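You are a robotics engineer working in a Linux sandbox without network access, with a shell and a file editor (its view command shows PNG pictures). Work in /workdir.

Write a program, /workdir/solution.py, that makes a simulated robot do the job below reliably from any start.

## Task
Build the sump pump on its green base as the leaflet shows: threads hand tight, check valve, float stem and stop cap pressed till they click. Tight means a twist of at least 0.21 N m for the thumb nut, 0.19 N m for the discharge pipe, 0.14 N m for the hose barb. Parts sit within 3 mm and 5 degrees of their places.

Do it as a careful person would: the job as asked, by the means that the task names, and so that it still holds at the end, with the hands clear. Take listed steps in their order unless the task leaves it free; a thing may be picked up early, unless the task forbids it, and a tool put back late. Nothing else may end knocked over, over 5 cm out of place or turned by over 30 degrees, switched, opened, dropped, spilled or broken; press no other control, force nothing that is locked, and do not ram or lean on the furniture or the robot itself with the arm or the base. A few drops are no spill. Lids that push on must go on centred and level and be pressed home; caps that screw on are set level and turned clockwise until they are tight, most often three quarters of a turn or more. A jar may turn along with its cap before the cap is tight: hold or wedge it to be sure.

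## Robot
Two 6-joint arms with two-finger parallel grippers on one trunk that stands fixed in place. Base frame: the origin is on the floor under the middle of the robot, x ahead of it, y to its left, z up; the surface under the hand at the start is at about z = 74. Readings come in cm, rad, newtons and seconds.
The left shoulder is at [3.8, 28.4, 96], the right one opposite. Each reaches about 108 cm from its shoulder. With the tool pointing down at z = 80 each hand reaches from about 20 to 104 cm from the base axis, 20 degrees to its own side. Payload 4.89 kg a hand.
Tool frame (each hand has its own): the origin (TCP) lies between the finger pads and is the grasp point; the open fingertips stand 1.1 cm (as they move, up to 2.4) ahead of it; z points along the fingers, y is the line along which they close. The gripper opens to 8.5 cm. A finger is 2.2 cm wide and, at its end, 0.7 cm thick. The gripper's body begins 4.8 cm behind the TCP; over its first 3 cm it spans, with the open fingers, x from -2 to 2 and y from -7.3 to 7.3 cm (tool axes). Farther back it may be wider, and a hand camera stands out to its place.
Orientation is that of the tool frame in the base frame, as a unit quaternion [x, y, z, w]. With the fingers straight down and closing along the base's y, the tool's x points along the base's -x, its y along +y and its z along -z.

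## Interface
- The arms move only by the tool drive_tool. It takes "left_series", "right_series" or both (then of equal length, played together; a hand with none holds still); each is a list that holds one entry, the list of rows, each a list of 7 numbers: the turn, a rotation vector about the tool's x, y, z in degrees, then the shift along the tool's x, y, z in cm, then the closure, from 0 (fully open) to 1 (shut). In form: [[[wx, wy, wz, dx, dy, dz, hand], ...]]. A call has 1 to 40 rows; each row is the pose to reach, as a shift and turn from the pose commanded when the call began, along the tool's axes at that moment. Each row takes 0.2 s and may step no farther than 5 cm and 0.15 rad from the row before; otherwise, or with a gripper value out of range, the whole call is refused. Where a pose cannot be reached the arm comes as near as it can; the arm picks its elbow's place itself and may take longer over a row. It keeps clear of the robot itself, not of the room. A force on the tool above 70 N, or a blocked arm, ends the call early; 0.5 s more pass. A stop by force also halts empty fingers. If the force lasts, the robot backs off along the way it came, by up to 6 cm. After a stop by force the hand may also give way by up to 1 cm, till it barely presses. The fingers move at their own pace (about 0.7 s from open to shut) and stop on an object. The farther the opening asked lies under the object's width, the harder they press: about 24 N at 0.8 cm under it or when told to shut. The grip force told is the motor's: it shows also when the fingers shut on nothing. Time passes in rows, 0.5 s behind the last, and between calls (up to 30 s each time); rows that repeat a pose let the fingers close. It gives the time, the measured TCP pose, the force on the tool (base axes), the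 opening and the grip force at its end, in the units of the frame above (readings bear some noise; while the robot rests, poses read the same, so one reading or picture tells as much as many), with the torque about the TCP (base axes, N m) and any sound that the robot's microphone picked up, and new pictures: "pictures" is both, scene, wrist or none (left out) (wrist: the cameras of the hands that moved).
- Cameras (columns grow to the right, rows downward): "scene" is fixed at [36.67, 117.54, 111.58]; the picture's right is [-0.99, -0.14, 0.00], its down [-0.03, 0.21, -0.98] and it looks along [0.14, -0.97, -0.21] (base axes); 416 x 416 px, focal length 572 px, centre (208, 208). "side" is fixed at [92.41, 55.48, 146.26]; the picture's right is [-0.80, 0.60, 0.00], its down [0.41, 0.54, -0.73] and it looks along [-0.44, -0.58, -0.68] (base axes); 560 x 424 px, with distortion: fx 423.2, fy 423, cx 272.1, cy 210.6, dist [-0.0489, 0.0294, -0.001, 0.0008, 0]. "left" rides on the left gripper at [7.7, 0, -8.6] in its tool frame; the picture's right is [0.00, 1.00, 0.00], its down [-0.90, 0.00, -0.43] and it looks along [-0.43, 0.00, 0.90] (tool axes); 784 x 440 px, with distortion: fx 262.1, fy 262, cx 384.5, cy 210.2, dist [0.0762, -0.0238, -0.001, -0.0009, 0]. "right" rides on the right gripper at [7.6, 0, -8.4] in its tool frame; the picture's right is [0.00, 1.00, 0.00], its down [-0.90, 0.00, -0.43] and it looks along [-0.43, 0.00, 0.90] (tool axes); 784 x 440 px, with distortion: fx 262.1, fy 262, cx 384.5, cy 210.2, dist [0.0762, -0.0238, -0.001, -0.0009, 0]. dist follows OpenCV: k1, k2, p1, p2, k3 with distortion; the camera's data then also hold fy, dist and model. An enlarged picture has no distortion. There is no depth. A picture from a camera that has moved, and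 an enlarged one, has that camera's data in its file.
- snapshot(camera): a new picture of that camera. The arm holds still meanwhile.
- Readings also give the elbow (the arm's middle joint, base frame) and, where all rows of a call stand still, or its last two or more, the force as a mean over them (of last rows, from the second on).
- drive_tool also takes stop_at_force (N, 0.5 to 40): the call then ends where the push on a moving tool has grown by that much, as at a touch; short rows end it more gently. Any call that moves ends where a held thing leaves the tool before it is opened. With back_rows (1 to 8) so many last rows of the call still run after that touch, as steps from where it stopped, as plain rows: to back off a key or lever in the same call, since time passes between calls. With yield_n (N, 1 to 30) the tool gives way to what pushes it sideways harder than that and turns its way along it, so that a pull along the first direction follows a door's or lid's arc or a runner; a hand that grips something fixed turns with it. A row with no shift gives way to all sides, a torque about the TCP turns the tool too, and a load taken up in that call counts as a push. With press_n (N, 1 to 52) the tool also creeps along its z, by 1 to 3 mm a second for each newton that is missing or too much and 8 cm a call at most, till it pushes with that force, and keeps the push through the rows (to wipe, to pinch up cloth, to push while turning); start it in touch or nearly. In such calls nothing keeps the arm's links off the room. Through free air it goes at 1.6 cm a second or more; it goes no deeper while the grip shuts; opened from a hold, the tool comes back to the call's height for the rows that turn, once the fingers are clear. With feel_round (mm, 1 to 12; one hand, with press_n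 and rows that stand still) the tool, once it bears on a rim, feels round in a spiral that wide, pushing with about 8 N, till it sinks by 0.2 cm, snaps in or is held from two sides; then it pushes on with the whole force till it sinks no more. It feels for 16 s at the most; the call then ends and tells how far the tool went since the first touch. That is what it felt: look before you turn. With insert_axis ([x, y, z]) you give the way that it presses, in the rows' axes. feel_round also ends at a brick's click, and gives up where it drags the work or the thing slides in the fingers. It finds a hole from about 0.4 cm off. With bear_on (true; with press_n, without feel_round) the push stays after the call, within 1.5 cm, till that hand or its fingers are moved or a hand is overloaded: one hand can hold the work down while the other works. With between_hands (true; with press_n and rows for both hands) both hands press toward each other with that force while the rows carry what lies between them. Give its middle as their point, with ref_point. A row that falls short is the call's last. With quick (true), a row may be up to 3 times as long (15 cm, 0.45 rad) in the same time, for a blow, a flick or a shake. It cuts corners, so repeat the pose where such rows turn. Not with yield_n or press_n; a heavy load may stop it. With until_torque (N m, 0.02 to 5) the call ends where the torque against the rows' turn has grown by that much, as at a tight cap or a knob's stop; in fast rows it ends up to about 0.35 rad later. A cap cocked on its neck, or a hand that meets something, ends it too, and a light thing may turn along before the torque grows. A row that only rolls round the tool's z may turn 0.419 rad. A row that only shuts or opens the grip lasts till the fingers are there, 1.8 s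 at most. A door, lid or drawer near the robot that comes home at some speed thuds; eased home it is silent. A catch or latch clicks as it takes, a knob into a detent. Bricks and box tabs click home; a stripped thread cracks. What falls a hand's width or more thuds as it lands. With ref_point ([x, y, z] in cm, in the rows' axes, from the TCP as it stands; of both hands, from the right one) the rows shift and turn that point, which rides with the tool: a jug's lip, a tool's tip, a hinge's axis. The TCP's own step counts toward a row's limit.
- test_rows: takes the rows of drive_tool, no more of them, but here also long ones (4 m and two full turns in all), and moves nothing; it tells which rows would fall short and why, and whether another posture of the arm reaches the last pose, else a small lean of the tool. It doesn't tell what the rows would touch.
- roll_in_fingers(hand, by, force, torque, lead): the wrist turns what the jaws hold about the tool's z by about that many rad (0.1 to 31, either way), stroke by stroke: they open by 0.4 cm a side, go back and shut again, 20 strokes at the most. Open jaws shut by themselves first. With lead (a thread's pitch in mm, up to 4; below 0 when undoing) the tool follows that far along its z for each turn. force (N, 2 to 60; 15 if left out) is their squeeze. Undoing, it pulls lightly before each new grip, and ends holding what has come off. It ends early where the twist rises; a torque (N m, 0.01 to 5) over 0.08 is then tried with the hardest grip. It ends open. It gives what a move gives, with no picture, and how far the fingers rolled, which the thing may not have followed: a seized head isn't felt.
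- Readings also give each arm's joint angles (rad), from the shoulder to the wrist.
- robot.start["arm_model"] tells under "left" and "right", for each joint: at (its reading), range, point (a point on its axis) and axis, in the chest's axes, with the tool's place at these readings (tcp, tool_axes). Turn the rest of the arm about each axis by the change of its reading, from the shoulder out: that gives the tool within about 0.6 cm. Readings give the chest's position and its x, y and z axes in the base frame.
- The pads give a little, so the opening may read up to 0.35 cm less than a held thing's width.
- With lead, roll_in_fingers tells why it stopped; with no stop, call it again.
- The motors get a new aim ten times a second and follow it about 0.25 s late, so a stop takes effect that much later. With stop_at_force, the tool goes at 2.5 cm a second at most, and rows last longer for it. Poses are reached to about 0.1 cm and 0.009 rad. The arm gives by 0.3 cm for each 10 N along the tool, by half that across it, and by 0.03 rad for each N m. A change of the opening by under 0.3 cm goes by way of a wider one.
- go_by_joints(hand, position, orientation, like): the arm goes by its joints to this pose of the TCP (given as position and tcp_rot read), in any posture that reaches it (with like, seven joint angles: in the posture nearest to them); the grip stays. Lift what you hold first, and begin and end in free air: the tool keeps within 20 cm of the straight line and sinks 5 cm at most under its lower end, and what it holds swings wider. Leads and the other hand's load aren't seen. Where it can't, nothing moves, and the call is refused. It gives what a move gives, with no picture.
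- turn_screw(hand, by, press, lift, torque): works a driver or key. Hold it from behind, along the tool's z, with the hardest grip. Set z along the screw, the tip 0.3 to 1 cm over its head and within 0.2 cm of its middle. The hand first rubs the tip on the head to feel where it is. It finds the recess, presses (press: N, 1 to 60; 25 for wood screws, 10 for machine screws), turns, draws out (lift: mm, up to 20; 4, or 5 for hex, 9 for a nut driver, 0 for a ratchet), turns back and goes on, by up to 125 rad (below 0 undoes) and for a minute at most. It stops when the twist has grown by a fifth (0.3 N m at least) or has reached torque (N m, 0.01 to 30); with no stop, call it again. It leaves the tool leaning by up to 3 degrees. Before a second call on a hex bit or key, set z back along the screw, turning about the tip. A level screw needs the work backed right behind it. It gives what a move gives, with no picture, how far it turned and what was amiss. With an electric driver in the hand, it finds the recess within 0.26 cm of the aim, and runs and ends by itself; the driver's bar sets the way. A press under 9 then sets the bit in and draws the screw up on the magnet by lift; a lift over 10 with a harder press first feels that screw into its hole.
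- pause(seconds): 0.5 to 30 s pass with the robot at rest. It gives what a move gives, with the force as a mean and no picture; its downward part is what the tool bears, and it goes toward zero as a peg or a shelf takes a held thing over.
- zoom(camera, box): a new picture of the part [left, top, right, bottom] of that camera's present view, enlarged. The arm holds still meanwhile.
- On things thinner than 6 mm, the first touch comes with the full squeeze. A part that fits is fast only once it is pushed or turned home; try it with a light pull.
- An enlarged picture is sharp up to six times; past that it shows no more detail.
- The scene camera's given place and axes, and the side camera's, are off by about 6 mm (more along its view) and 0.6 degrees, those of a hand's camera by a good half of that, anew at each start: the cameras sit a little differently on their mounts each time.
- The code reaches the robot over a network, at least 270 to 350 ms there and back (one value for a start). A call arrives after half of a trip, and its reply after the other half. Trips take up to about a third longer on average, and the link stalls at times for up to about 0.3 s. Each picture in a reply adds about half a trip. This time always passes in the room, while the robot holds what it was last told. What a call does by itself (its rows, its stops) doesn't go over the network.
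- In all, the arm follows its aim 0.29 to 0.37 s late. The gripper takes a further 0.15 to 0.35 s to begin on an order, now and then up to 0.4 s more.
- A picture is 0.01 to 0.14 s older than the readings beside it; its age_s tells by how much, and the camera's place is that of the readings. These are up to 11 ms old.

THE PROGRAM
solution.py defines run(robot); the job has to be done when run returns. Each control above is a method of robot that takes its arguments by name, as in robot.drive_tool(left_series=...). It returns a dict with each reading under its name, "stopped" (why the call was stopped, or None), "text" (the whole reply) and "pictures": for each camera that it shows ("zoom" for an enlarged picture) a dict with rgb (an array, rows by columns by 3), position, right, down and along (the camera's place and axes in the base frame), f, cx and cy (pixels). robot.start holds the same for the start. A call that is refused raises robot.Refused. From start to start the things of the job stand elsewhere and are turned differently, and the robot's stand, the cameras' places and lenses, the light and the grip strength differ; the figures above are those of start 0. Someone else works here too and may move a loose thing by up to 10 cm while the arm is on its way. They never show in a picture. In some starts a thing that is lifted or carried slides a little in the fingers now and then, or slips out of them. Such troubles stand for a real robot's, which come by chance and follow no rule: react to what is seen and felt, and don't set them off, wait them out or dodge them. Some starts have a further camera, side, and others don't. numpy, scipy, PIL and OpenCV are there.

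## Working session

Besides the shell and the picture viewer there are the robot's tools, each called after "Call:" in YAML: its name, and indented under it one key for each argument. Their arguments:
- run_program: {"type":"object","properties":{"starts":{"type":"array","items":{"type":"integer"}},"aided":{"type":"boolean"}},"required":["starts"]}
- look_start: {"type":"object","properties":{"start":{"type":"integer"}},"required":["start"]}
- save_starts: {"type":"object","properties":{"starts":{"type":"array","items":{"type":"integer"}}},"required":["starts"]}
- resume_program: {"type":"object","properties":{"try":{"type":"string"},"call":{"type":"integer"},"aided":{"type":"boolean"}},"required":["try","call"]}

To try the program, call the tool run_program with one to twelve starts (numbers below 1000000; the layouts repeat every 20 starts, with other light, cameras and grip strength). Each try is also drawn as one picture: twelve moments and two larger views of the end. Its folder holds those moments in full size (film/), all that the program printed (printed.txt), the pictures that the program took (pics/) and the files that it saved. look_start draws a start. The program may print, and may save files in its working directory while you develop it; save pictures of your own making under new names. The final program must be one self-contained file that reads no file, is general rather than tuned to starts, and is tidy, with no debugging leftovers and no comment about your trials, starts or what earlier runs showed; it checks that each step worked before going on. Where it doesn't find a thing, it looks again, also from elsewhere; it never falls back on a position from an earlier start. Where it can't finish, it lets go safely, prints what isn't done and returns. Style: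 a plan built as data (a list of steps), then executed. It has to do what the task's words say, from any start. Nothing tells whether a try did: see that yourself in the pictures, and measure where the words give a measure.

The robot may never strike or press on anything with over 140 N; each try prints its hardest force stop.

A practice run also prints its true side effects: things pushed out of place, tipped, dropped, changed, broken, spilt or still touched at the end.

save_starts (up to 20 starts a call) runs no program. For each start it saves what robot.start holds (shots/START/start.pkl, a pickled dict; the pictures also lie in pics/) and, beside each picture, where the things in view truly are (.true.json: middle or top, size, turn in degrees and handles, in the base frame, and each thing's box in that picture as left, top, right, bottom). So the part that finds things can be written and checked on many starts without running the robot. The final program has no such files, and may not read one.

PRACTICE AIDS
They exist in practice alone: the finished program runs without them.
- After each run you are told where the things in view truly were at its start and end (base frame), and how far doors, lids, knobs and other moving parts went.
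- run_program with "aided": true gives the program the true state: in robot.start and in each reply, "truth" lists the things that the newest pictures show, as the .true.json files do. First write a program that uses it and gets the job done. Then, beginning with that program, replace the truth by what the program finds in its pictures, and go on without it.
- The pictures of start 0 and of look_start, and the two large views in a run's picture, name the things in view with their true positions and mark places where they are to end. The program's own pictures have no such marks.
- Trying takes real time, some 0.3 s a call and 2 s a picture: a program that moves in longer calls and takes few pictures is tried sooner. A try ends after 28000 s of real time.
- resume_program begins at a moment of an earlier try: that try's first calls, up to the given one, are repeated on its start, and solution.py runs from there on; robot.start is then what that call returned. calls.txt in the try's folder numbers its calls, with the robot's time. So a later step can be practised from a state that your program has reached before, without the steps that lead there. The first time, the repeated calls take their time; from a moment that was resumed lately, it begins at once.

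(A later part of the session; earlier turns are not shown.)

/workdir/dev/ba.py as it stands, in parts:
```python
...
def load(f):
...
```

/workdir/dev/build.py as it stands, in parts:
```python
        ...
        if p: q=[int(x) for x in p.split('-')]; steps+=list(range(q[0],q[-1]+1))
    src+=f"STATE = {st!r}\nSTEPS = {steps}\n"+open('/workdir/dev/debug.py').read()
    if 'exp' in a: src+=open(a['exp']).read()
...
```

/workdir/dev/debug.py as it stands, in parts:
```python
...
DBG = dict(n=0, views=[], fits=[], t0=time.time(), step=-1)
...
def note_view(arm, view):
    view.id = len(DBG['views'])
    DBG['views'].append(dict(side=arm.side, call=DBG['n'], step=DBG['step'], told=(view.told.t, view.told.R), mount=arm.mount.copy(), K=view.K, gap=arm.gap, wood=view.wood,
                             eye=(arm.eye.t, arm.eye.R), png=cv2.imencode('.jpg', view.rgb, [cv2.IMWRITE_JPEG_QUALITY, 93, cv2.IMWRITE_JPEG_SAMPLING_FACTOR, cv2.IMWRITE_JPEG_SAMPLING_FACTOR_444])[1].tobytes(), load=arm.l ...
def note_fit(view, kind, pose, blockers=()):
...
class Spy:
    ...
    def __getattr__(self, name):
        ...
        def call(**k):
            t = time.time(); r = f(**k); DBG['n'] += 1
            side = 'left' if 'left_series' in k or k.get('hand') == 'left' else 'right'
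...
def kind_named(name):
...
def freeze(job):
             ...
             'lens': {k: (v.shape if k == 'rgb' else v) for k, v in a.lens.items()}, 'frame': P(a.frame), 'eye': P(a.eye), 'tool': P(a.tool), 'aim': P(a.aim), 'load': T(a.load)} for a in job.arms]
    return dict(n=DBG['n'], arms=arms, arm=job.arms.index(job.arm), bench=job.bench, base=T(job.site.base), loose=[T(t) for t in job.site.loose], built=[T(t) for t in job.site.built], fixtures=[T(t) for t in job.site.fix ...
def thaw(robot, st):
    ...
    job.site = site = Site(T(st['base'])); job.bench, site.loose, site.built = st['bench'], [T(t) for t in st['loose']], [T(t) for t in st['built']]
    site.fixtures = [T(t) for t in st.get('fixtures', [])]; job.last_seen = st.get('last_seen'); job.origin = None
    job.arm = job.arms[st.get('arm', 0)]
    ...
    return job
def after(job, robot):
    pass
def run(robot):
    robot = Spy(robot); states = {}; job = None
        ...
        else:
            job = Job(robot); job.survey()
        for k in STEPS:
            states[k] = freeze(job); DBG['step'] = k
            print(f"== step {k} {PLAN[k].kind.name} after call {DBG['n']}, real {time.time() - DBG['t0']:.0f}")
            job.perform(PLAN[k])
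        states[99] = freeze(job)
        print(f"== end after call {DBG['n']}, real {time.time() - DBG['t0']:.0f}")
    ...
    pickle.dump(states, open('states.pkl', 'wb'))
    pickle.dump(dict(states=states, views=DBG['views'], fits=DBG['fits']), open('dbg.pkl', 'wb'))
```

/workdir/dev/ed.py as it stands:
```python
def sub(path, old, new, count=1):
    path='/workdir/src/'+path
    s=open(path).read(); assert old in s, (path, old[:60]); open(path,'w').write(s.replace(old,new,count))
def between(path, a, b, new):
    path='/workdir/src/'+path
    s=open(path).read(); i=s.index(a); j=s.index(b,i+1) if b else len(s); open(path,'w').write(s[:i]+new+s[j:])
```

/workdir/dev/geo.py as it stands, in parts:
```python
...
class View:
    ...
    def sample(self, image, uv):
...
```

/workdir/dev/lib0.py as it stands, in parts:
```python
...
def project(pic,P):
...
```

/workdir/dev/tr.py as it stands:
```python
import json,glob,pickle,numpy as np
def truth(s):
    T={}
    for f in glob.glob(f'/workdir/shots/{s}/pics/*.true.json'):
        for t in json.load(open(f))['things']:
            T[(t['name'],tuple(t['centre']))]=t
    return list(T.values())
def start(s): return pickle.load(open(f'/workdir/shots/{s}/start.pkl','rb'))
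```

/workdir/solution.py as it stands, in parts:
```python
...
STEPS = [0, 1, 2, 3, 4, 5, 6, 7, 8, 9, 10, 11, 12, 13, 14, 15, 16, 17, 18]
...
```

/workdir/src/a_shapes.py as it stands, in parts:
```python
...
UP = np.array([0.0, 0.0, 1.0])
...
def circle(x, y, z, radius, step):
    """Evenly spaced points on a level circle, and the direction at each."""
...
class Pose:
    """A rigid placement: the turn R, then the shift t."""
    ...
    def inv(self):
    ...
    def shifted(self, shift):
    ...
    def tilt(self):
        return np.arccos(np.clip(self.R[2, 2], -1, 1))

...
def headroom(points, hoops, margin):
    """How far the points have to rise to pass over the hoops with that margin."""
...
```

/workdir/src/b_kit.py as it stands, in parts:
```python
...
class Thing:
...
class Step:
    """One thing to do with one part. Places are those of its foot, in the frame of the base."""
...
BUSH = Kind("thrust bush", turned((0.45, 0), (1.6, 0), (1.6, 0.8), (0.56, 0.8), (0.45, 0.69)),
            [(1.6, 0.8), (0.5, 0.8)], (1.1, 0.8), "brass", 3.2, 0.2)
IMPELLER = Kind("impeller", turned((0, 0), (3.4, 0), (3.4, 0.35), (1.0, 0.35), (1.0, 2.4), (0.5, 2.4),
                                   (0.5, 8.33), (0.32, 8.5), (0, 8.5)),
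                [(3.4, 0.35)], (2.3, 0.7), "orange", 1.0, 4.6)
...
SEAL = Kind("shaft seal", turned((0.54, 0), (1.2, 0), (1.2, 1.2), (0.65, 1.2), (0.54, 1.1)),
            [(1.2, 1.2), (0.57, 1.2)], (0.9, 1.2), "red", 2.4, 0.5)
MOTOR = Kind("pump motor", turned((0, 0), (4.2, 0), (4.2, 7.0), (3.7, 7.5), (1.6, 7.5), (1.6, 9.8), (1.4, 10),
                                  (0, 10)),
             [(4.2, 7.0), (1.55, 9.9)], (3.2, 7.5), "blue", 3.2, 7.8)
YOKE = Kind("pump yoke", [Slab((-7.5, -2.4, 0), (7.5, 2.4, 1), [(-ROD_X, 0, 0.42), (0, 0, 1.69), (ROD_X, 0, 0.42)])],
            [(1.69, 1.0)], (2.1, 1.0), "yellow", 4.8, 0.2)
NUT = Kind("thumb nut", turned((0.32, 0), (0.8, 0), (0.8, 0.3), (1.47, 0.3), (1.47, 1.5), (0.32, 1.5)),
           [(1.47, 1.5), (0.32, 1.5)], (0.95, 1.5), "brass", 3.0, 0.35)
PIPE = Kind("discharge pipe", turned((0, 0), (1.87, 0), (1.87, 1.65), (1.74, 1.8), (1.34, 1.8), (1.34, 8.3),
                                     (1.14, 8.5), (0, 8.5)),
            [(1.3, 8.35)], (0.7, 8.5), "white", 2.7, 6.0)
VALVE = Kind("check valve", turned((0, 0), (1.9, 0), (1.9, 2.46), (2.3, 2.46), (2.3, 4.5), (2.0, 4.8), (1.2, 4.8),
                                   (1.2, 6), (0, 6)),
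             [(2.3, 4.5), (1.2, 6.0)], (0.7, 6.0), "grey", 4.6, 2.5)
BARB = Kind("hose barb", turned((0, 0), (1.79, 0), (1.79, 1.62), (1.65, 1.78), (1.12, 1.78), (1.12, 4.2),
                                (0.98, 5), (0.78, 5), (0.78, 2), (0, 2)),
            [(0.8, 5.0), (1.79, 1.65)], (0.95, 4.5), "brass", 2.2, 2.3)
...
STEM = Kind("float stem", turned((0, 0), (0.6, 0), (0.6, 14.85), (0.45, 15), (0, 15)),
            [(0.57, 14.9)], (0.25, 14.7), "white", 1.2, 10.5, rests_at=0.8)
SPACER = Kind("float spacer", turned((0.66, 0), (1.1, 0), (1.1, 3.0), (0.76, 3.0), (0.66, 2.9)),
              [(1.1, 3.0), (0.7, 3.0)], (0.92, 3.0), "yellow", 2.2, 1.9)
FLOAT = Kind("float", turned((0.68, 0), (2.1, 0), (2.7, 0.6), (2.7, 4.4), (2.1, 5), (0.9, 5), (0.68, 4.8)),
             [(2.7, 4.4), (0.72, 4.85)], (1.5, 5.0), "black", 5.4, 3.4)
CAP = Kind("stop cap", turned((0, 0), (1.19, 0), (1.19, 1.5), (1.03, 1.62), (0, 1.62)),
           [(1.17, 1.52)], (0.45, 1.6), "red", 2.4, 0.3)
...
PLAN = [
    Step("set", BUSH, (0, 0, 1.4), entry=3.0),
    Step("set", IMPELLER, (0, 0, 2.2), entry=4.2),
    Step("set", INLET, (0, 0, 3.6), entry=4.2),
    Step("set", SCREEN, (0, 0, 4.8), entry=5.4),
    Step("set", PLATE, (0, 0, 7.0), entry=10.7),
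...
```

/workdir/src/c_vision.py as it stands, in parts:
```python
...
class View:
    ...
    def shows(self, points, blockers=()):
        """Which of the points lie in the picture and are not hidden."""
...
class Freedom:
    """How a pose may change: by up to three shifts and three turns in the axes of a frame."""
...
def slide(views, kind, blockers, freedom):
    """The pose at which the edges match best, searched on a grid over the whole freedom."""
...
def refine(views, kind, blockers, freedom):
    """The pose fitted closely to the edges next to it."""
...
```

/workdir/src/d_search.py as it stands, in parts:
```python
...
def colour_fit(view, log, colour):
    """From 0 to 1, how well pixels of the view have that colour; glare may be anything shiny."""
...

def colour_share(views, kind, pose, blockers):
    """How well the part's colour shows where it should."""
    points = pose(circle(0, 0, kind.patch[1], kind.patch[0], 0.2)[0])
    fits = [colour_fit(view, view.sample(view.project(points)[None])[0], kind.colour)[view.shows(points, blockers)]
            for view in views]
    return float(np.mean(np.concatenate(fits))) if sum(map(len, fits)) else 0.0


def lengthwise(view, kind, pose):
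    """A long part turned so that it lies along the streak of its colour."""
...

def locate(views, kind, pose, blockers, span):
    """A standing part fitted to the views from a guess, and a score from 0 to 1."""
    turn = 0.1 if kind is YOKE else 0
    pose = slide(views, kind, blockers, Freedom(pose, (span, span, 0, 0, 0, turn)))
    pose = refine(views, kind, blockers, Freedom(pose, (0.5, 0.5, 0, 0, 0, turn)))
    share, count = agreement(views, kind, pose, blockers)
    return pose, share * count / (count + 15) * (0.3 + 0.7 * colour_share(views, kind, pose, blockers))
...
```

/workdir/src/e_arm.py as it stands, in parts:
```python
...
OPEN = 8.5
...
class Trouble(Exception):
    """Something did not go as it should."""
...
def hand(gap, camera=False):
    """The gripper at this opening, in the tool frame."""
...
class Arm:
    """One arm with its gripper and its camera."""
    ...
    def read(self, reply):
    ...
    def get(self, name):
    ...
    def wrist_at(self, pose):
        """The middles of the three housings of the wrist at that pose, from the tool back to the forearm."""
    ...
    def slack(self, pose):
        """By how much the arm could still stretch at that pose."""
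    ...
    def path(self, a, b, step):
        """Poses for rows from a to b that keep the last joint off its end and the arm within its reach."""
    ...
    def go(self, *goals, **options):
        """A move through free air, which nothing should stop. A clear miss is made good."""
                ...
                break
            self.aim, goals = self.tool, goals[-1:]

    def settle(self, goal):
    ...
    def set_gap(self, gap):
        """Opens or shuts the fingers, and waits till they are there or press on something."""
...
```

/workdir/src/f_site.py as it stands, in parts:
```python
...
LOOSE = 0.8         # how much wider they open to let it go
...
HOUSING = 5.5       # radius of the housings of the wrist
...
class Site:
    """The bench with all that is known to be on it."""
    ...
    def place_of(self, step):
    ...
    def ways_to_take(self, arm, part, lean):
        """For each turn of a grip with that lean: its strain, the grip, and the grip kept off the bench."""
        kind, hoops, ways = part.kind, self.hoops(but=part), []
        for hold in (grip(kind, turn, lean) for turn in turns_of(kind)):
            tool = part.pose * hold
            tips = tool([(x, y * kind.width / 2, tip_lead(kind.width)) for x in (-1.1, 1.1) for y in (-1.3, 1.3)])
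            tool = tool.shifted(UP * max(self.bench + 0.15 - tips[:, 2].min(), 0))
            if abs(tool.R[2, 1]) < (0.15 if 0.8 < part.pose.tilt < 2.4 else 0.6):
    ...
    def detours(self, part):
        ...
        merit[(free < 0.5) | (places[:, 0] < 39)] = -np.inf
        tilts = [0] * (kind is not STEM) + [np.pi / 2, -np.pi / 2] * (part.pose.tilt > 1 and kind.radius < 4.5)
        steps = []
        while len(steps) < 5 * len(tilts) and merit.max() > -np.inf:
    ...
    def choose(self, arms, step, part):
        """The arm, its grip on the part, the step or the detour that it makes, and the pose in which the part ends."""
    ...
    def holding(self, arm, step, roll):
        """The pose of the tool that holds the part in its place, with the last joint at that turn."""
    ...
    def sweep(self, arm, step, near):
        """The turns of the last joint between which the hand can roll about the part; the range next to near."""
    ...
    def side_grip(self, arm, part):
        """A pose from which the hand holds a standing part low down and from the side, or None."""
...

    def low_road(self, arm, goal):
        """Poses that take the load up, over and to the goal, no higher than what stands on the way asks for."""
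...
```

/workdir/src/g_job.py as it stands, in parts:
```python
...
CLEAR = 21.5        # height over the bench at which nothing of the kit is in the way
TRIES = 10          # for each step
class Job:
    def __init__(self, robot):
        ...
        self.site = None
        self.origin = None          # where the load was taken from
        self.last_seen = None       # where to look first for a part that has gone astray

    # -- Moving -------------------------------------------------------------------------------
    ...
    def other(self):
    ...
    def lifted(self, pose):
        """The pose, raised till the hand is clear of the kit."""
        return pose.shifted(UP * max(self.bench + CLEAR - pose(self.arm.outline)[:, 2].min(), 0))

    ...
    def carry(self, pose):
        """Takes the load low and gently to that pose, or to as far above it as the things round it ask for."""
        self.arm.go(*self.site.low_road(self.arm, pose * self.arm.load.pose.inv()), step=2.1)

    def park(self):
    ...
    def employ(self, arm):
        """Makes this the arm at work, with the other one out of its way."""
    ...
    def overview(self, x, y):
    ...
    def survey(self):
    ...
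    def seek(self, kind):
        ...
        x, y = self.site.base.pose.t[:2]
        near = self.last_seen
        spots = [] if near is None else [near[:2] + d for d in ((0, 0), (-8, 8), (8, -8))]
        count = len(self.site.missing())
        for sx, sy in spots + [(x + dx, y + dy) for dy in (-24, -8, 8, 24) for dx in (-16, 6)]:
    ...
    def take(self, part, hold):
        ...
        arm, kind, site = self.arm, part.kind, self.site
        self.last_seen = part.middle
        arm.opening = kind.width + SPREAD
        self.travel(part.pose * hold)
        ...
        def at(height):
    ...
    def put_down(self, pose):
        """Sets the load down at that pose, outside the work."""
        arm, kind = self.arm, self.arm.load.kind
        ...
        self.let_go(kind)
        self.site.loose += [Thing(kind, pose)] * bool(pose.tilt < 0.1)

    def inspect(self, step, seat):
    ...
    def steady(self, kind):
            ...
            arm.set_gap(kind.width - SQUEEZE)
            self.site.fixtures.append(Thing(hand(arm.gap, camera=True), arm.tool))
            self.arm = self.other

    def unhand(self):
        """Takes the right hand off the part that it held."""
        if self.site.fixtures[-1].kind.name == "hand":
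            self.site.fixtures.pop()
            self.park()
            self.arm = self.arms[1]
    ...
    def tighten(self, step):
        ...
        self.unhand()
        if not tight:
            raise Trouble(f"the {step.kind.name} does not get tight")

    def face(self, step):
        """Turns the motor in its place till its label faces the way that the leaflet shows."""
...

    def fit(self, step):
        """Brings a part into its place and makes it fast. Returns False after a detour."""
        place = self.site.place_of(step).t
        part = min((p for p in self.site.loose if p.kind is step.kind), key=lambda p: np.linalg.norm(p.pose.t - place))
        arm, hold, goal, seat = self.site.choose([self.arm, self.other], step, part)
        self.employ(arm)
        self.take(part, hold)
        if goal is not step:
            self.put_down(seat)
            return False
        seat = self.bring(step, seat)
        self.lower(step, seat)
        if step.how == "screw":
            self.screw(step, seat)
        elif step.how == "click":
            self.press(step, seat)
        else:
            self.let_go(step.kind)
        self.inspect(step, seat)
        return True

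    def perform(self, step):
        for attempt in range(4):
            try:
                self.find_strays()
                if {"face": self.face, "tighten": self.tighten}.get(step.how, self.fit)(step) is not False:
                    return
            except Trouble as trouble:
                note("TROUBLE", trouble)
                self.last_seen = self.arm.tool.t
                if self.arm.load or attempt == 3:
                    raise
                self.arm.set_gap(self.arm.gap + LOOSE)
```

```bash
cd /workdir; cat > dev/t_choose.py <<'E'
exec(open('/workdir/dev/common.py').read())
S=pickle.load(open('/workdir/dev/sites.pkl','rb'))
T = lambda t: Thing(kind_named(t[0]), Pose(*t[1]))
class R: pass
def site_of(s):
    b,l,f=S[s]; site=Site(T(b)); site.loose=[T(t) for t in l]; site.fixtures=[T(t) for t in f]
    r=R(); r.start=start(s); return site,[Arm(r,'left'),Arm(r,'right')]
if __name__=='__main__' and len(sys.argv)>1:
  for s in map(int,[a for a in sys.argv[1:] if a!='v']):
    site,arms=site_of(s); t0=time.time(); out=[]
    note=lambda *a: out.append(a)
    for st in PLAN:
        if st.how=='tighten' and st.onto:
            part=next(t for t in site.built if t.kind is VALVE); tool=site.side_grip(arms[1],part)
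            if tool:
                site.fixtures.append(Thing(hand(4.5,True),tool)); sw=site.sweep(arms[0],st,0); site.fixtures.pop()
                print(s,'side',np.round(out[-2][1],1),out[-2][2],round(out[-2][3],2),'sweep',sw,out[-1][2].max().round(2),'slack',arms[0].slack(site.holding(arms[0],st,0)).round(1))
            else: print(s,'NO SIDE GRIP')
        if not st.entry: continue
        for _ in range(3):
            ps=[p for p in site.loose if p.kind is st.kind]
            if not ps: break
            p=min(ps,key=lambda p:np.linalg.norm(p.pose.t-site.place_of(st).t))
            try: arm,hold,goal,seat=site.choose(arms,st,p)
            except Trouble as e: print(s,e); site.loose.remove(p); break
            if out[-1][2]>4 or 'v' in sys.argv: print(s,f'{st.kind.name:15s}',*[round(x,2) if isinstance(x,float) else x for x in out[-1][1:]])
            if arm is not arms[0] and 0: pass
            if goal is st:
                site.loose.remove(p)
                if 'v' in sys.argv:
                    arm.aim=arm.tool=p.pose*hold; arm.gap=st.kind.width; arm.load=Thing(st.kind,hold.inv())
                    road=site.low_road(arm,seat.shifted(UP*(st.entry-st.at[2]+1.5))*hold); print('     ',np.array([(q*hold.inv()).t[2]-74 for q in road]).round().astype(int)); arm.load=None
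                break
            p.pose=seat
        site.built.append(Thing(st.kind,seat if st.kind is YOKE else site.place_of(st)))
    print(s,'time',round(time.time()-t0))
E
python3 dev/t_choose.py 0 v
```

```text
Traceback (most recent call last):
  File "/workdir/dev/t_choose.py", line 24, in <module>
    try: arm,hold,goal,seat=site.choose(arms,st,p)
                            ~~~~~~~~~~~^^^^^^^^^^^
  File "<string>", line 1006, in choose
  File "<string>", line 994, in detours
TypeError: can't multiply sequence by non-int of type 'numpy.bool'
```

```bash
cd /workdir; (python3 dev/t_choose.py 1 2 3 4 5 6 7 8 9 10 > /tmp/o1 2>&1 &  python3 dev/t_choose.py 11 12 13 14 15 16 17 18 19 > /tmp/o2 2>&1; wait); cat /tmp/o1 /tmp/o2 | sed 's/np.int64//g'
```

```text
Traceback (most recent call last):
  File "/workdir/dev/t_choose.py", line 24, in <module>
    try: arm,hold,goal,seat=site.choose(arms,st,p)
                            ~~~~~~~~~~~^^^^^^^^^^^
  File "<string>", line 1006, in choose
  File "<string>", line 994, in detours
TypeError: can't multiply sequence by non-int of type 'numpy.bool'
Traceback (most recent call last):
  File "/workdir/dev/t_choose.py", line 24, in <module>
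    try: arm,hold,goal,seat=site.choose(arms,st,p)
                            ~~~~~~~~~~~^^^^^^^^^^^
  File "<string>", line 1006, in choose
  File "<string>", line 994, in detours
TypeError: can't multiply sequence by non-int of type 'numpy.bool'
```

```bash
cd /workdir; python3 - <<'E'
exec(open('dev/ed.py').read())
sub('f_site.py','''        tilts = [0] * (kind is not STEM) + [np.pi / 2, -np.pi / 2] * (part.pose.tilt > 1 and kind.radius < 4.5)
''','''        tilts = [] if kind is STEM else [0]
        if part.pose.tilt > 1 and kind.radius < 4.5:
            tilts += [np.pi / 2, -np.pi / 2]
''')
sub('a_shapes.py','''        return np.arccos(np.clip(self.R[2, 2], -1, 1))''','''        return float(np.arccos(np.clip(self.R[2, 2], -1, 1)))''')
E
export OMP_NUM_THREADS=1; python3 dev/t_choose.py 0 v; (python3 dev/t_choose.py 1 2 3 4 5 6 7 8 9 10 > /tmp/o1 2>&1 &  python3 dev/t_choose.py 11 12 13 14 15 16 17 18 19 > /tmp/o2 2>&1; wait); cat /tmp/o1 /tmp/o2 | sed 's/np.int64//g'
```

```text
0 thrust bush     left 0.83 set (0, 0, 1.4) 0 take 60.0 leave 45.0 slants 0.0 0.0 slack 26.1 18.8 room 2.45 1.74
      [ 5  5  5 10 13 15 16 16 16 16]
0 impeller        left 0.39 set (0, 0, 2.2) 0 take -30.0 leave -45.0 slants 0.0 0.0 slack 42.2 18.1 room 2.5 1.94
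      [ 4  4  4  4  4  4  4  6 20 20 20 20 20 20]
0 inlet plate     left 0.66 set (0, 0, 3.6) 0 take -15.0 leave -45.0 slants 0.0 0.0 slack 33.9 18.4 room 2.5 1.74
      [ 4  4  4  4  5  5  5  6  6 14 15 20 20 20 20]
0 intake screen   left 0.24 set (0, 0, 4.8) 0 take 60.0 leave -0.0 slants 0.0 0.0 slack 52.5 20.5 room 2.5 2.5
      [ 4  4  4  4  4  4  4  4  4  5  7  7 20 20 20 20 20 20]
0 seal plate      left 0.4 set (0, 0, 7.0) 0 take -30.0 leave -45.0 slants 0.0 0.0 slack 18.4 17.8 room 2.5 1.94
      [ 4  4  4  5  5  7 10 10 20 20 20 20 20 20]
0 shaft seal      left 0.76 set (0, 0, 8.3) 0 take 75.0 leave 30.0 slants 0.0 0.0 slack 10.5 17.7 room 2.05 2.27
      [ 9  9 16 20 20 20 20 20 20 16]
0 pump motor      left 0.3 set (0, 0, 8.3) 0 take -45.0 leave -30.0 slants 0.0 0.0 slack 21.3 15.8 room 2.5 2.5
      [ 5  5  5  5  5  7 10 20 20 20 20 20 20 20]
0 pump yoke       left 0.4 set (0, 0, 15.8) 0 take -98.0 leave 0.0 slants 0.0 0.0 slack 36.0 15.9 room 2.5 2.5
      [ 4  5  5  5 15 16 20 20 20 20 20 20 20 20 20 20]
0 thumb nut       left 2.35 screw (-6.0, 0, 16.8) 0 take -60.0 leave 45.0 slants 0.0 0.0 slack 31.6 20.1 room 1.27 1.88
      [11 11 15 18 18 19 19 20 20 20 20 20 20 20 20 20]
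0 thumb nut       right 15.93 aside (np.int64(10), np.int64(-10), np.int64(0)) 0 take 135.0 leave 105.0 slants 0.2 0.2 slack 6.9 14.8 room 0.88 2.5
0 thumb nut       right 1.26 screw (6.0, 0, 16.8) 0 take 75.0 leave 45.0 slants 0.0 0.0 slack 14.0 9.5 room 2.33 1.88
      [ 4 10 14 15 18 19 20 20 20 20 20 20 20]
0 discharge pipe  right 2.13 screw (0, -9.8, 3.43) 0 take 120.0 leave 135.0 slants 0.0 0.0 slack 33.5 21.5 room 2.5 1.31
      [4 4 4 4 7 7 7 7 7]
0 check valve     right 0.45 click (0, -9.8, 9.93) 0 take 45.0 leave 60.0 slants 0.0 0.0 slack 42.1 20.8 room 2.5 2.5
      [ 4  4  4  4  4  4  4  4  4 14 14 14 14 14]
0 hose barb       right 0.84 screw (0, -9.8, 14.73) 0 take 105.0 leave 105.0 slants 0.0 0.0 slack 18.4 19.3 room 2.05 2.5
      [ 5  5  5  5  7 17 18 18 18 18 18 18]
0 side 9.8 [ 0.    0.87 -0.5 ] 2.5 sweep [-2.  -0.1] 2.5 slack 9.8
0 float stem      right 0.58 click (0, 9.8, 1.4) 0 take 30.0 leave 60.0 slants 0.0 0.0 slack 21.6 9.9 room 2.5 2.5
      [ 5  5  5  5  6  7 16 22 22 22 22 20 20 20 20 20 20 19 18  6]
0 float spacer    left 0.32 set (0, 9.8, 3.4) 0 take -90.0 leave -75.0 slants 0.0 0.0 slack 25.0 23.3 room 2.44 2.5
      [13 16 19 20 20 20 20 20 20 20 20 19 18 18 18]
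0 float           left 0.73 set (0, 9.8, 6.4) 0 take -90.0 leave -60.0 slants 0.0 0.0 slack 13.8 22.5 room 2.5 2.44
      [ 4  4  4  4  4  4  4  4  4  4  4  8 11 19 20 20 20 20 20 20 20 20 20 18 18]
0 time 25
1 thumb nut       left 15.28 aside ((4), (18), (0)) 0 take -105.0 leave -90.0 slants 0.2 0.2 slack 14.0 28.1 room 0.89 2.5
1 side 11.0 [ 0.56  0.66 -0.5 ] 2.3 sweep [0.6 2.4] 2.5 slack 9.7
1 float spacer    right 16.24 aside ((-10), (-14), (0)) 0 take 105.0 leave 105.0 slants 0.4 0.4 slack 29.6 42.1 room 1.96 2.5
1 time 31
2 pump yoke       left 4.2 set (0, 0, 15.8) 0 take -103.0 leave 0.0 slants 0.0 0.0 slack 40.5 26.5 room 0.69 2.5
2 side 9.8 [ 0.    0.87 -0.5 ] 2.5 sweep [-2.  -0.1] 2.5 slack 20.1
2 time 5
3 side 9.9 [ 0.    0.87 -0.5 ] 2.5 sweep [-1.8  0. ] 2.5 slack 5.8
3 float spacer    left 4.43 set (0, 9.8, 3.4) 0 take 180.0 leave -120.0 slants 0.0 0.0 slack 4.0 21.5 room 0.71 2.5
3 time 7
4 thumb nut       left 12.94 aside ((-12), (-10), (0)) 0 take -0.0 leave -15.0 slants 0.2 0.2 slack 39.2 32.7 room 1.79 2.5
4 side 9.8 [ 0.    0.87 -0.5 ] 2.5 sweep [-2.  -0.1] 2.5 slack 16.1
4 float spacer    left 4.82 set (0, 9.8, 3.4) 0 take 45.0 leave -45.0 slants 0.2 0.2 slack 14.4 34.8 room 1.19 2.34
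4 time 12
5 thumb nut       left 16.53 aside ((-4), (18), (0)) 0 take -0.0 leave 15.0 slants 0.4 0.4 slack 45.5 50.4 room 1.43 2.5
5 side 9.8 [ 0.    0.87 -0.5 ] 2.5 sweep [-2.  -0.1] 2.5 slack 20.3
5 time 13
6 discharge pipe  right 12.97 aside ((-14), (-12), (0)) 0 take 60.0 leave 75.0 slants 0.2 0.2 slack 14.8 51.0 room 2.17 2.5
6 hose barb       right 11.27 screw (0, -9.8, 14.73) 0 take 45.0 leave 60.0 slants 0.0 0.0 slack 37.7 30.2 room 0.53 2.5
6 side 9.9 [ 0.    0.87 -0.5 ] 2.5 sweep [-1.9  0. ] 2.5 slack 13.6
6 time 10
7 side 9.8 [ 0.    0.87 -0.5 ] 2.5 sweep [-2.1 -0.2] 2.5 slack 19.3
7 time 5
8 thumb nut       left 14.99 aside ((-18), (18), (0)) 0 take 60.0 leave 75.0 slants 0.2 0.2 slack 31.5 50.5 room 0.99 2.5
8 side 11.2 [ 0.61  0.61 -0.5 ] 2.44 sweep [0.5 2.3] 2.5 slack 16.5
8 float spacer    left 13.92 set (0, 9.8, 3.4) 0 take 120.0 leave -45.0 slants 0.2 0.2 slack 11.0 37.0 room 0.53 2.34
8 time 25
9 side 11.8 [ 0.71  0.5  -0.5 ] 2.25 sweep [0.3 2.1] 2.5 slack 16.6
9 float spacer    left 4.37 set (0, 9.8, 3.4) 0 take -75.0 leave 45.0 slants 0.2 0.2 slack 13.4 30.1 room 1.37 2.34
9 time 6
10 side 9.8 [ 0.    0.87 -0.5 ] 2.5 sweep [-1.9 -0.1] 2.5 slack 13.2
10 time 5
11 side 9.8 [ 0.    0.87 -0.5 ] 2.5 sweep [-1.9  0. ] 2.5 slack 16.6
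11 time 6
12 side 9.8 [ 0.    0.87 -0.5 ] 2.5 sweep [-2.  -0.1] 2.5 slack 9.8
12 time 8
13 side 9.9 [ 0.    0.87 -0.5 ] 2.5 sweep [-1.9  0. ] 2.5 slack 9.5
13 time 6
14 side 9.9 [ 0.15  0.85 -0.5 ] 2.5 sweep [-2.1 -0.2] 2.5 slack 13.4
14 time 6
15 thumb nut       left 15.38 aside ((-4), (18), (0)) 0 take -15.0 leave 0.0 slants 0.4 0.4 slack 42.1 46.4 room 2.44 2.5
15 side 9.9 [ 0.    0.87 -0.5 ] 2.5 sweep [-1.9  0. ] 2.5 slack 13.6
15 time 14
16 thumb nut       left 12.64 screw (-6.0, 0, 16.8) 0 take -0.0 leave 45.0 slants 0.0 0.0 slack 40.2 29.5 room 0.5 1.88
16 side 10.7 [ 0.08  0.86 -0.5 ] 1.56 sweep [-2.2 -0.3] 2.5 slack 19.6
16 stop cap        left 7.32 click (0, 9.8, 15.3) 0 take -90.0 leave -75.0 slants 0.0 0.0 slack 16.4 29.2 room 0.61 2.5
16 time 10
17 side 9.9 [ 0.08  0.86 -0.5 ] 2.5 sweep [-1.9 -0.1] 2.5 slack 13.8
17 time 6
18 side 9.8 [ 0.    0.87 -0.5 ] 2.5 sweep [-2.1 -0.2] 2.5 slack 8.8
18 time 4
19 thumb nut       left 15.53 aside ((-16), (2), (0)) 0 take -15.0 leave -15.0 slants 0.2 0.2 slack 29.0 37.2 room 0.75 2.5
19 thumb nut       right 18.96 aside ((12), (-8), (0)) 0 take 135.0 leave 90.0 slants 0.4 0.4 slack 5.4 15.6 room 0.88 2.5
19 side 9.8 [ 0.    0.87 -0.5 ] 2.42 sweep [-2.  -0.1] 2.5 slack 9.3
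19 time 35
```

```bash
cd /workdir; cat > /tmp/e.py <<'E'
exec(open('dev/ed.py').read())
sub('f_site.py','''        kind, hoops, ways = part.kind, self.hoops(but=part), []
''','''        kind, hoops, ways = part.kind, self.hoops(but=part), []
        floor = part.points[:, 2].min() + 0.15
        hoops[hoops[:, 2] < floor, 2] -= 1.5
''')
sub('f_site.py','''max(self.bench + 0.15 - tips[:, 2].min(), 0))''','''max(floor - tips[:, 2].min(), 0))''')
between('f_site.py','    def low_road(',None,'''    def low_road(self, arm, *goals):
        """Poses that take the load up, over and to above the last goal, no higher than the things on the way ask."""
        outline, hoops = arm.outline, self.hoops()
        poses, heights = [arm.aim], []
        for goal in goals:
            poses += arm.path(poses[-1], goal, 2.0)
        for pose in poses:
            low = pose.shifted(UP * (self.bench + 4 - pose(outline)[:, 2].min()))
            rise = max(headroom(low(outline), hoops, 2.0), headroom(arm.wrist_at(low), hoops, HOUSING + 2))
            heights.append(low.t[2] + rise)
        heights[0], heights[-1] = max(heights[0], arm.aim.t[2] + 1), max(heights[-1], goals[-1].t[2])
        heights = maximum_filter(heights, 3)
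        heights = np.minimum(np.maximum.accumulate(heights), np.maximum.accumulate(heights[::-1])[::-1])
        return [pose.shifted(UP * (height - pose.t[2])) for pose, height in zip(poses, heights)]

    def road(self, arm, goal):
        """The straight way for the load, or one round the front of the pump if that keeps it lower."""
        straight = self.low_road(arm, goal)
        halfway = straight[len(straight) // 2]
        side = np.sign(arm.aim.t[1] - self.base.pose.t[1])
        corners = [Pose(self.base.pose((-15, y * side, 10)), halfway.R) for y in (13, -13)]
        roads = straight, self.low_road(arm, *corners, goal), self.low_road(arm, corners[1], goal)
        return min(roads, key=lambda road: sum(((pose(arm.load.pose.t)[2] - self.bench) / 8) ** 2 + 0.3 for pose in road))


''')
sub('g_job.py','self.site.low_road(self.arm, pose','self.site.road(self.arm, pose')
sub('g_job.py','''        self.last_seen = None       # where to look first for a part that has gone astray
''','')
sub('g_job.py','''        self.last_seen = part.middle
''','')
sub('g_job.py','''        near = self.last_seen
        spots = [] if near is None else [near[:2] + d for d in ((0, 0), (-8, 8), (8, -8))]
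''','''        spots = [self.arm.tool.t[:2] + d for d in ((0, 0), (-8, 8), (8, -8))]
''')
sub('g_job.py','''        return pose.shifted(UP * max(self.bench + CLEAR - pose(self.arm.outline)[:, 2].min(), 0))''',
'''        lowest = min(pose(self.arm.outline)[:, 2].min(), self.arm.wrist_at(pose)[:, 2].min() - HOUSING)
        return pose.shifted(UP * max(self.bench + CLEAR - lowest, 0))''')
sub('g_job.py','''        self.site.loose += [Thing(kind, pose)] * bool(pose.tilt < 0.1)
''','''        if pose.tilt < 0.1:
            self.site.loose.append(Thing(kind, pose))
''')
sub('g_job.py','''        """Sets the load down at that pose, outside the work."""''','''        """Sets the load down at that pose, outside the work. Unless it stands, it has to be sought anew."""''')
sub('g_job.py','''        if not tight:
            raise Trouble(f"the {step.kind.name} does not get tight")

    def face''','''        return tight

    def face''')
between('g_job.py','    def fit(',None,'''    def fit(self, step):
        """Brings a part into its place and makes it fast. Returns False if it only got as far as a detour."""
        site, place = self.site, self.site.place_of(step).t
        part = min((p for p in site.loose if p.kind is step.kind), key=lambda p: np.linalg.norm(p.pose.t - place))
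        off = part.pose.t - place
        entered = np.linalg.norm(off[:2]) < 0.4 and off[2] < step.entry - step.at[2] - 0.3 and part.pose.tilt < 0.1
        if entered and step.how == "set" and off[2] < 0.25:
            site.loose.remove(part)
            site.built.append(part)
            return True
        arm, hold, goal, seat = site.choose([self.arm, self.other], step, part)
        self.employ(arm)
        if entered:
            part.pose = Pose(part.pose.t, seat.R)
        self.take(part, hold)
        if goal is not step:
            self.put_down(seat)
            return False
        seat = seat if entered else self.bring(step, seat)
        self.lower(step, seat)
        if step.how == "screw":
            self.screw(step, seat)
        elif step.how == "click":
            self.press(step, seat)
        else:
            self.let_go(step.kind)
        self.inspect(step, seat)
        return True

    def come_clear(self):
        """Puts back what the hand still carries, and takes the hands off the work."""
        arm = self.arm
        if arm.load:
            self.put_down(self.origin)
        else:
            arm.set_gap(min(arm.gap + LOOSE, OPEN))
            arm.go(self.lifted(arm.aim), step=2)
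        self.unhand()

    def perform(self, step):
        """Tries a step till it is done. Returns whether it is."""
        action, troubled = {"face": self.face, "tighten": self.tighten}.get(step.how, self.fit), False
        for _ in range(TRIES):
            try:
                if troubled:
                    self.come_clear()
                self.find_strays()
                troubled = False
                if action(step):
                    return True
            except Trouble as trouble:
                print(f"Trouble with the {step.kind.name}: {trouble}")
                troubled = True
        return False

    def withdraw(self):
        """Leaves the work with both hands empty and clear."""
        try:
            if self.site and (self.arm.load or self.arm.get("finger_force") > 5 or self.other.get("finger_force") > 5):
                self.come_clear()
            self.employ(self.other)
            self.park()
        except Trouble as trouble:
            print(f"The hands could not be parked: {trouble}")


def run(robot):
    job, left = Job(robot), list(PLAN)
    try:
        job.survey()
        for step in PLAN:
            if job.perform(step):
                left.remove(step)
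            elif step.entry:
                break
    except (Trouble, robot.Refused) as trouble:
        print(f"Stopped: {trouble}")
    job.withdraw()
    print("Not done: " + ", ".join(f"{step.how} the {step.kind.name}" for step in left) if left else "The pump is built.")
''')
sub('g_job.py','''        if self.site.fixtures[-1].kind.name == "hand":
            self.site.fixtures.pop()
''','''        if self.holder:
            self.site.fixtures.remove(self.holder)
            self.holder = None
''')
sub('g_job.py','''            self.site.fixtures.append(Thing(hand(arm.gap, camera=True), arm.tool))
''','''            self.holder = Thing(hand(arm.gap, camera=True), arm.tool)
            self.site.fixtures.append(self.holder)
''')
sub('g_job.py','''        self.origin = None          # where the load was taken from
''','''        self.origin = None          # where the load was taken from
        self.holder = None          # the right hand, while it holds a part of the work
''')
sub('e_arm.py','''            self.aim, goals = self.tool, goals[-1:]
''','''            aim, self.aim, goals = self.aim, self.tool, goals[-1:]
        else:
            if np.linalg.norm(self.tool.t - aim.t) > 1.5:
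                raise Trouble(f"the {self.side} arm does not get where it should")
''')
between('d_search.py','def colour_share(','def lengthwise(','''def colour_share(views, kind, pose, blockers):
    """How well the part's colour shows where it should."""
    points = pose(circle(0, 0, kind.patch[1], kind.patch[0], 0.2)[0] if pose.tilt < 0.1 else kind.points)
    fits = [colour_fit(view, view.sample(view.project(points)[None])[0], kind.colour)[view.shows(points, blockers)]
            for view in views]
    return float(np.mean(np.concatenate(fits))) if sum(map(len, fits)) else 0.0


''')
between('d_search.py','def locate(','    share, count','''def locate(views, kind, pose, blockers, span):
    """A part fitted to the views by shifts and turns on the level from a guess, and a score from 0 to 1."""
    turn, level = 0.1 if kind is YOKE or pose.tilt > 0.1 else 0, Pose(pose(UP * kind.height / 2))
    pose = slide(views, kind, blockers, Freedom(pose, (span, span, 0, 0, 0, turn), level))
    pose = refine(views, kind, blockers, Freedom(pose, (0.5, 0.5, 0, 0, 0, turn), level))
''')
s=open('dev/debug.py').read()
s=s.replace(", last_seen=job.last_seen","").replace("job.last_seen = st.get('last_seen'); job.origin = None","job.origin = job.holder = None")
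s=s.replace("            job.perform(PLAN[k])\n","            if not job.perform(PLAN[k]) and PLAN[k].entry: raise Trouble('step failed')\n")
s=s.replace("""            job = Job(robot); job.survey()
""","""            job = Job(robot); job.survey()
        before(job, robot)
""").replace("def after(job, robot):\n    pass\n","def before(job, robot):\n    pass\ndef after(job, robot):\n    if len(STEPS) and STEPS[-1] == len(PLAN) - 1: job.withdraw()\n")
s=s.replace("""    pickle.dump(dict(states=states, views=DBG['views'], fits=DBG['fits']), open('dbg.pkl', 'wb'))""","""    pickle.dump(dict(states=states, views=DBG['views'], fits=DBG['fits'], extra=DBG.get('extra')), open('dbg.pkl', 'wb'))""")
open('dev/debug.py','w').write(s)
E
python3 /tmp/e.py; sed -i 's/site.low_road(arm,seat/site.road(arm,seat/' dev/t_choose.py; export OMP_NUM_THREADS=1; python3 dev/t_choose.py 7 v | cut -c1-170
```

```text
7 thrust bush     left 0.67 set (0, 0, 1.4) 0 take -30.0 leave -45.0 slants 0.0 0.0 slack 40.2 28.3 room 2.5 1.74
      [ 4  4  5 13 15 16 16 17 17 17]
7 impeller        left 0.41 set (0, 0, 2.2) 0 take -30.0 leave -45.0 slants 0.0 0.0 slack 48.5 27.4 room 2.5 1.94
      [ 4  4  4  4  4  6 20 20 20 20 20 20]
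7 inlet plate     left 0.69 set (0, 0, 3.6) 0 take -0.0 leave -45.0 slants 0.0 0.0 slack 42.6 27.8 room 2.5 1.74
      [ 4  4  4  4  4  5  5  5  6  6 14 20 20 20 20 20]
7 intake screen   left 0.29 set (0, 0, 4.8) 0 take 60.0 leave -0.0 slants 0.0 0.0 slack 60.6 29.5 room 2.5 2.5
      [ 4  4  4  4  4  4  4  4  4  4  5  7  8 20 20 20 20 20 20]
7 seal plate      left 0.54 set (0, 0, 7.0) 0 take 60.0 leave 45.0 slants 0.0 0.0 slack 26.5 27.1 room 2.5 1.94
      [ 4  4  4  4  4  4  4  5  5  5  9 10 14 20 20 20 20 20]
7 shaft seal      left 0.19 set (0, 0, 8.3) 0 take -15.0 leave -30.0 slants 0.0 0.0 slack 37.4 27.0 room 2.33 2.27
      [ 4  4  4  4  4  4  4  4  4  4  4  4  4  4  4 16 19 20 20 20 20 16]
7 pump motor      left 0.12 set (0, 0, 8.3) 0 take -45.0 leave -15.0 slants 0.0 0.0 slack 34.9 24.8 room 2.5 2.5
      [ 4  4  4  4  4  4  4  4  7 10 20 20 20 20 20 20 20]
7 pump yoke       left 0.36 set (0, 0, 15.8) 0 take -90.0 leave -0.0 slants 0.0 0.0 slack 45.5 24.9 room 2.5 2.5
      [ 4  4  4  4  4  4  4  4  4  4  4  4  7 16 16 20 20 20 20 20 20 20]
7 thumb nut       left 0.63 screw (-6.0, 0, 16.8) 0 take 30.0 leave 45.0 slants 0.0 0.0 slack 33.2 29.2 room 2.5 1.88
      [ 4  4  4  8  8 10 11 19 19 20 20 20 20 20]
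7 thumb nut       left 0.64 screw (6.0, 0, 16.8) 0 take -0.0 leave 45.0 slants 0.0 0.0 slack 18.2 19.4 room 2.5 1.88
      [ 4  8  8  9 11 18 19 19 20 20 20 20 20]
7 discharge pipe  left 1.88 screw (0, -9.8, 3.43) 0 take -45.0 leave -45.0 slants 0.0 0.0 slack 18.2 21.6 room 2.5 1.31
      [4 4 7 7 7 7 7 7 7]
7 check valve     left 0.36 click (0, -9.8, 9.93) 0 take -60.0 leave -60.0 slants 0.0 0.0 slack 9.2 20.9 room 2.5 2.5
      [ 6  6  7  7  7 11 14 14 14 14 14]
7 hose barb       left 0.52 screw (0, -9.8, 14.73) 0 take -45.0 leave -30.0 slants 0.0 0.0 slack 16.1 19.3 room 2.13 2.5
      [ 4 10 14 17 18 18 18 18 18 18 18]
7 side 9.8 [ 0.    0.87 -0.5 ] 2.5 sweep [-2.1 -0.2] 2.5 slack 19.3
7 float stem      right 0.64 click (0, 9.8, 1.4) 0 take 30.0 leave 60.0 slants 0.0 0.0 slack 17.0 7.1 room 2.5 2.5
      [5 5 5 5 5 5 5 5 5 5 5 5 5 5 5 5 5 5 5 5 5 5 5 5 5 5 5 5 5 5 5 5 5 5 5 5 5 5 5 5]
7 float spacer    left 0.72 set (0, 9.8, 3.4) 0 take -90.0 leave -60.0 slants 0.0 0.0 slack 9.5 31.9 room 2.5 2.5
      [ 4  4  4  4  4  4  4  4  4  4  4  4  4  4  4 10 12 12 13 13 13 13 13 13 13 13 13 13 13 13 13 13 16 18 18 18 18]
7 float           left 0.53 set (0, 9.8, 6.4) 0 take -90.0 leave -60.0 slants 0.0 0.0 slack 23.6 31.0 room 2.5 2.44
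      [ 4  4  4  4  4  4  4  4  4  4  4  4  4 11 11 11 11 11 11 11 11 11 11 11 11 11 11 15 18 18 18 18 18]
7 stop cap        left 0.12 click (0, 9.8, 15.3) 0 take 15.0 leave 15.0 slants 0.0 0.0 slack 43.3 28.9 room 2.5 2.5
      [ 4 15 16 18 18 18 18 18 18 18 18 18 18]
7 time 10
```

```bash
cd /workdir; python3 - <<'E'
s=open('dev/debug.py').read()
s=s.replace("t = time.time(); r = f(**k); DBG['n'] += 1","t = time.time(); r = f(**k); DBG['n'] += 1; DBG['truth'] = r.get('truth')")
s=s.replace("wood=view.wood,\n","wood=view.wood, truth=DBG.get('truth'),\n")
open('dev/debug.py','w').write(s)
E
cat > /tmp/exp.py <<'E'
def mess(job, robot):
    site = job.site; DBG['extra'] = rec = []
    real = site.detours
    def lay(part, tilts, spot=None):
        spots = [spot] if spot else list(dict.fromkeys(s.at for s in real(part)))
        site.detours = lambda p: [Step('aside', part.kind, at, tilt=t) for at in spots for t in tilts]
        arm, hold, goal, seat = site.choose([job.arm, job.other], Step('set', part.kind, (0, 300, 0)), part)
        job.employ(arm); job.take(part, hold); job.put_down(seat)
        if seat.tilt < 0.1: site.loose.pop()
        part.pose = seat
        n = len(DBG['views']); list(job.looks_round(part.middle, 14, 20))
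        rec.append((part.kind.name, seat.t, seat.R, n, freeze(job)))
        t = [t for t in DBG['truth'] or [] if t['name'] == part.kind.name]
        print('LAID', part.kind.name, part.middle, np.degrees(seat.tilt).round(), np.degrees(seat.yaw).round(), t)
        if t:
            t = min(t, key=lambda t: np.linalg.norm(t['centre'] - part.middle)); part.pose = seat.shifted(t['centre'] - part.middle)
        site.loose.append(part)
    H = np.pi / 2
    get = lambda k: next(p for p in site.loose if p.kind is k)
    for kind, tilts in ((MOTOR, (H, -H)), (STEM, (H, -H)), (PIPE, (H, -H)), (VALVE, (H, -H)), (BARB, (H, -H)), (IMPELLER, (H, -H)), (FLOAT, (H, -H)), (SPACER, (H, -H)),
                        (NUT, (H, -H)), (NUT, (np.pi,)), (CAP, (H, -H)), (CAP, (np.pi,)), (SEAL, (H, -H)), (SEAL, (np.pi,)), (BUSH, (H, -H)), (BUSH, (np.pi,))):
        print('== step 50', kind.name, 'after call', DBG['n'])
        try:
            part = get(kind) if tilts[0] < 3 else [p for p in site.loose if p.kind is kind][-1]
            lay(part, tilts)
        except (Trouble, StopIteration, IndexError) as e:
            print('TROUBLE', e)
            try: job.come_clear()
            except Trouble as e: print('TROUBLE again', e)
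    x, y = site.base.pose.t[:2]
    print('WIDE from view', len(DBG['views']))
    for dy in (-20, 0, 20):
        job.employ(job.arms[int(dy < 0)])
        for dx in (-16, 4): job.overview(x + dx, y + dy)
def before(job, robot):
    if job.site.base.pose.t[1] > 9:
        STEPS.clear(); mess(job, robot)
E
python3 dev/build.py exp=/tmp/exp.py
```

```text
(no output)
```

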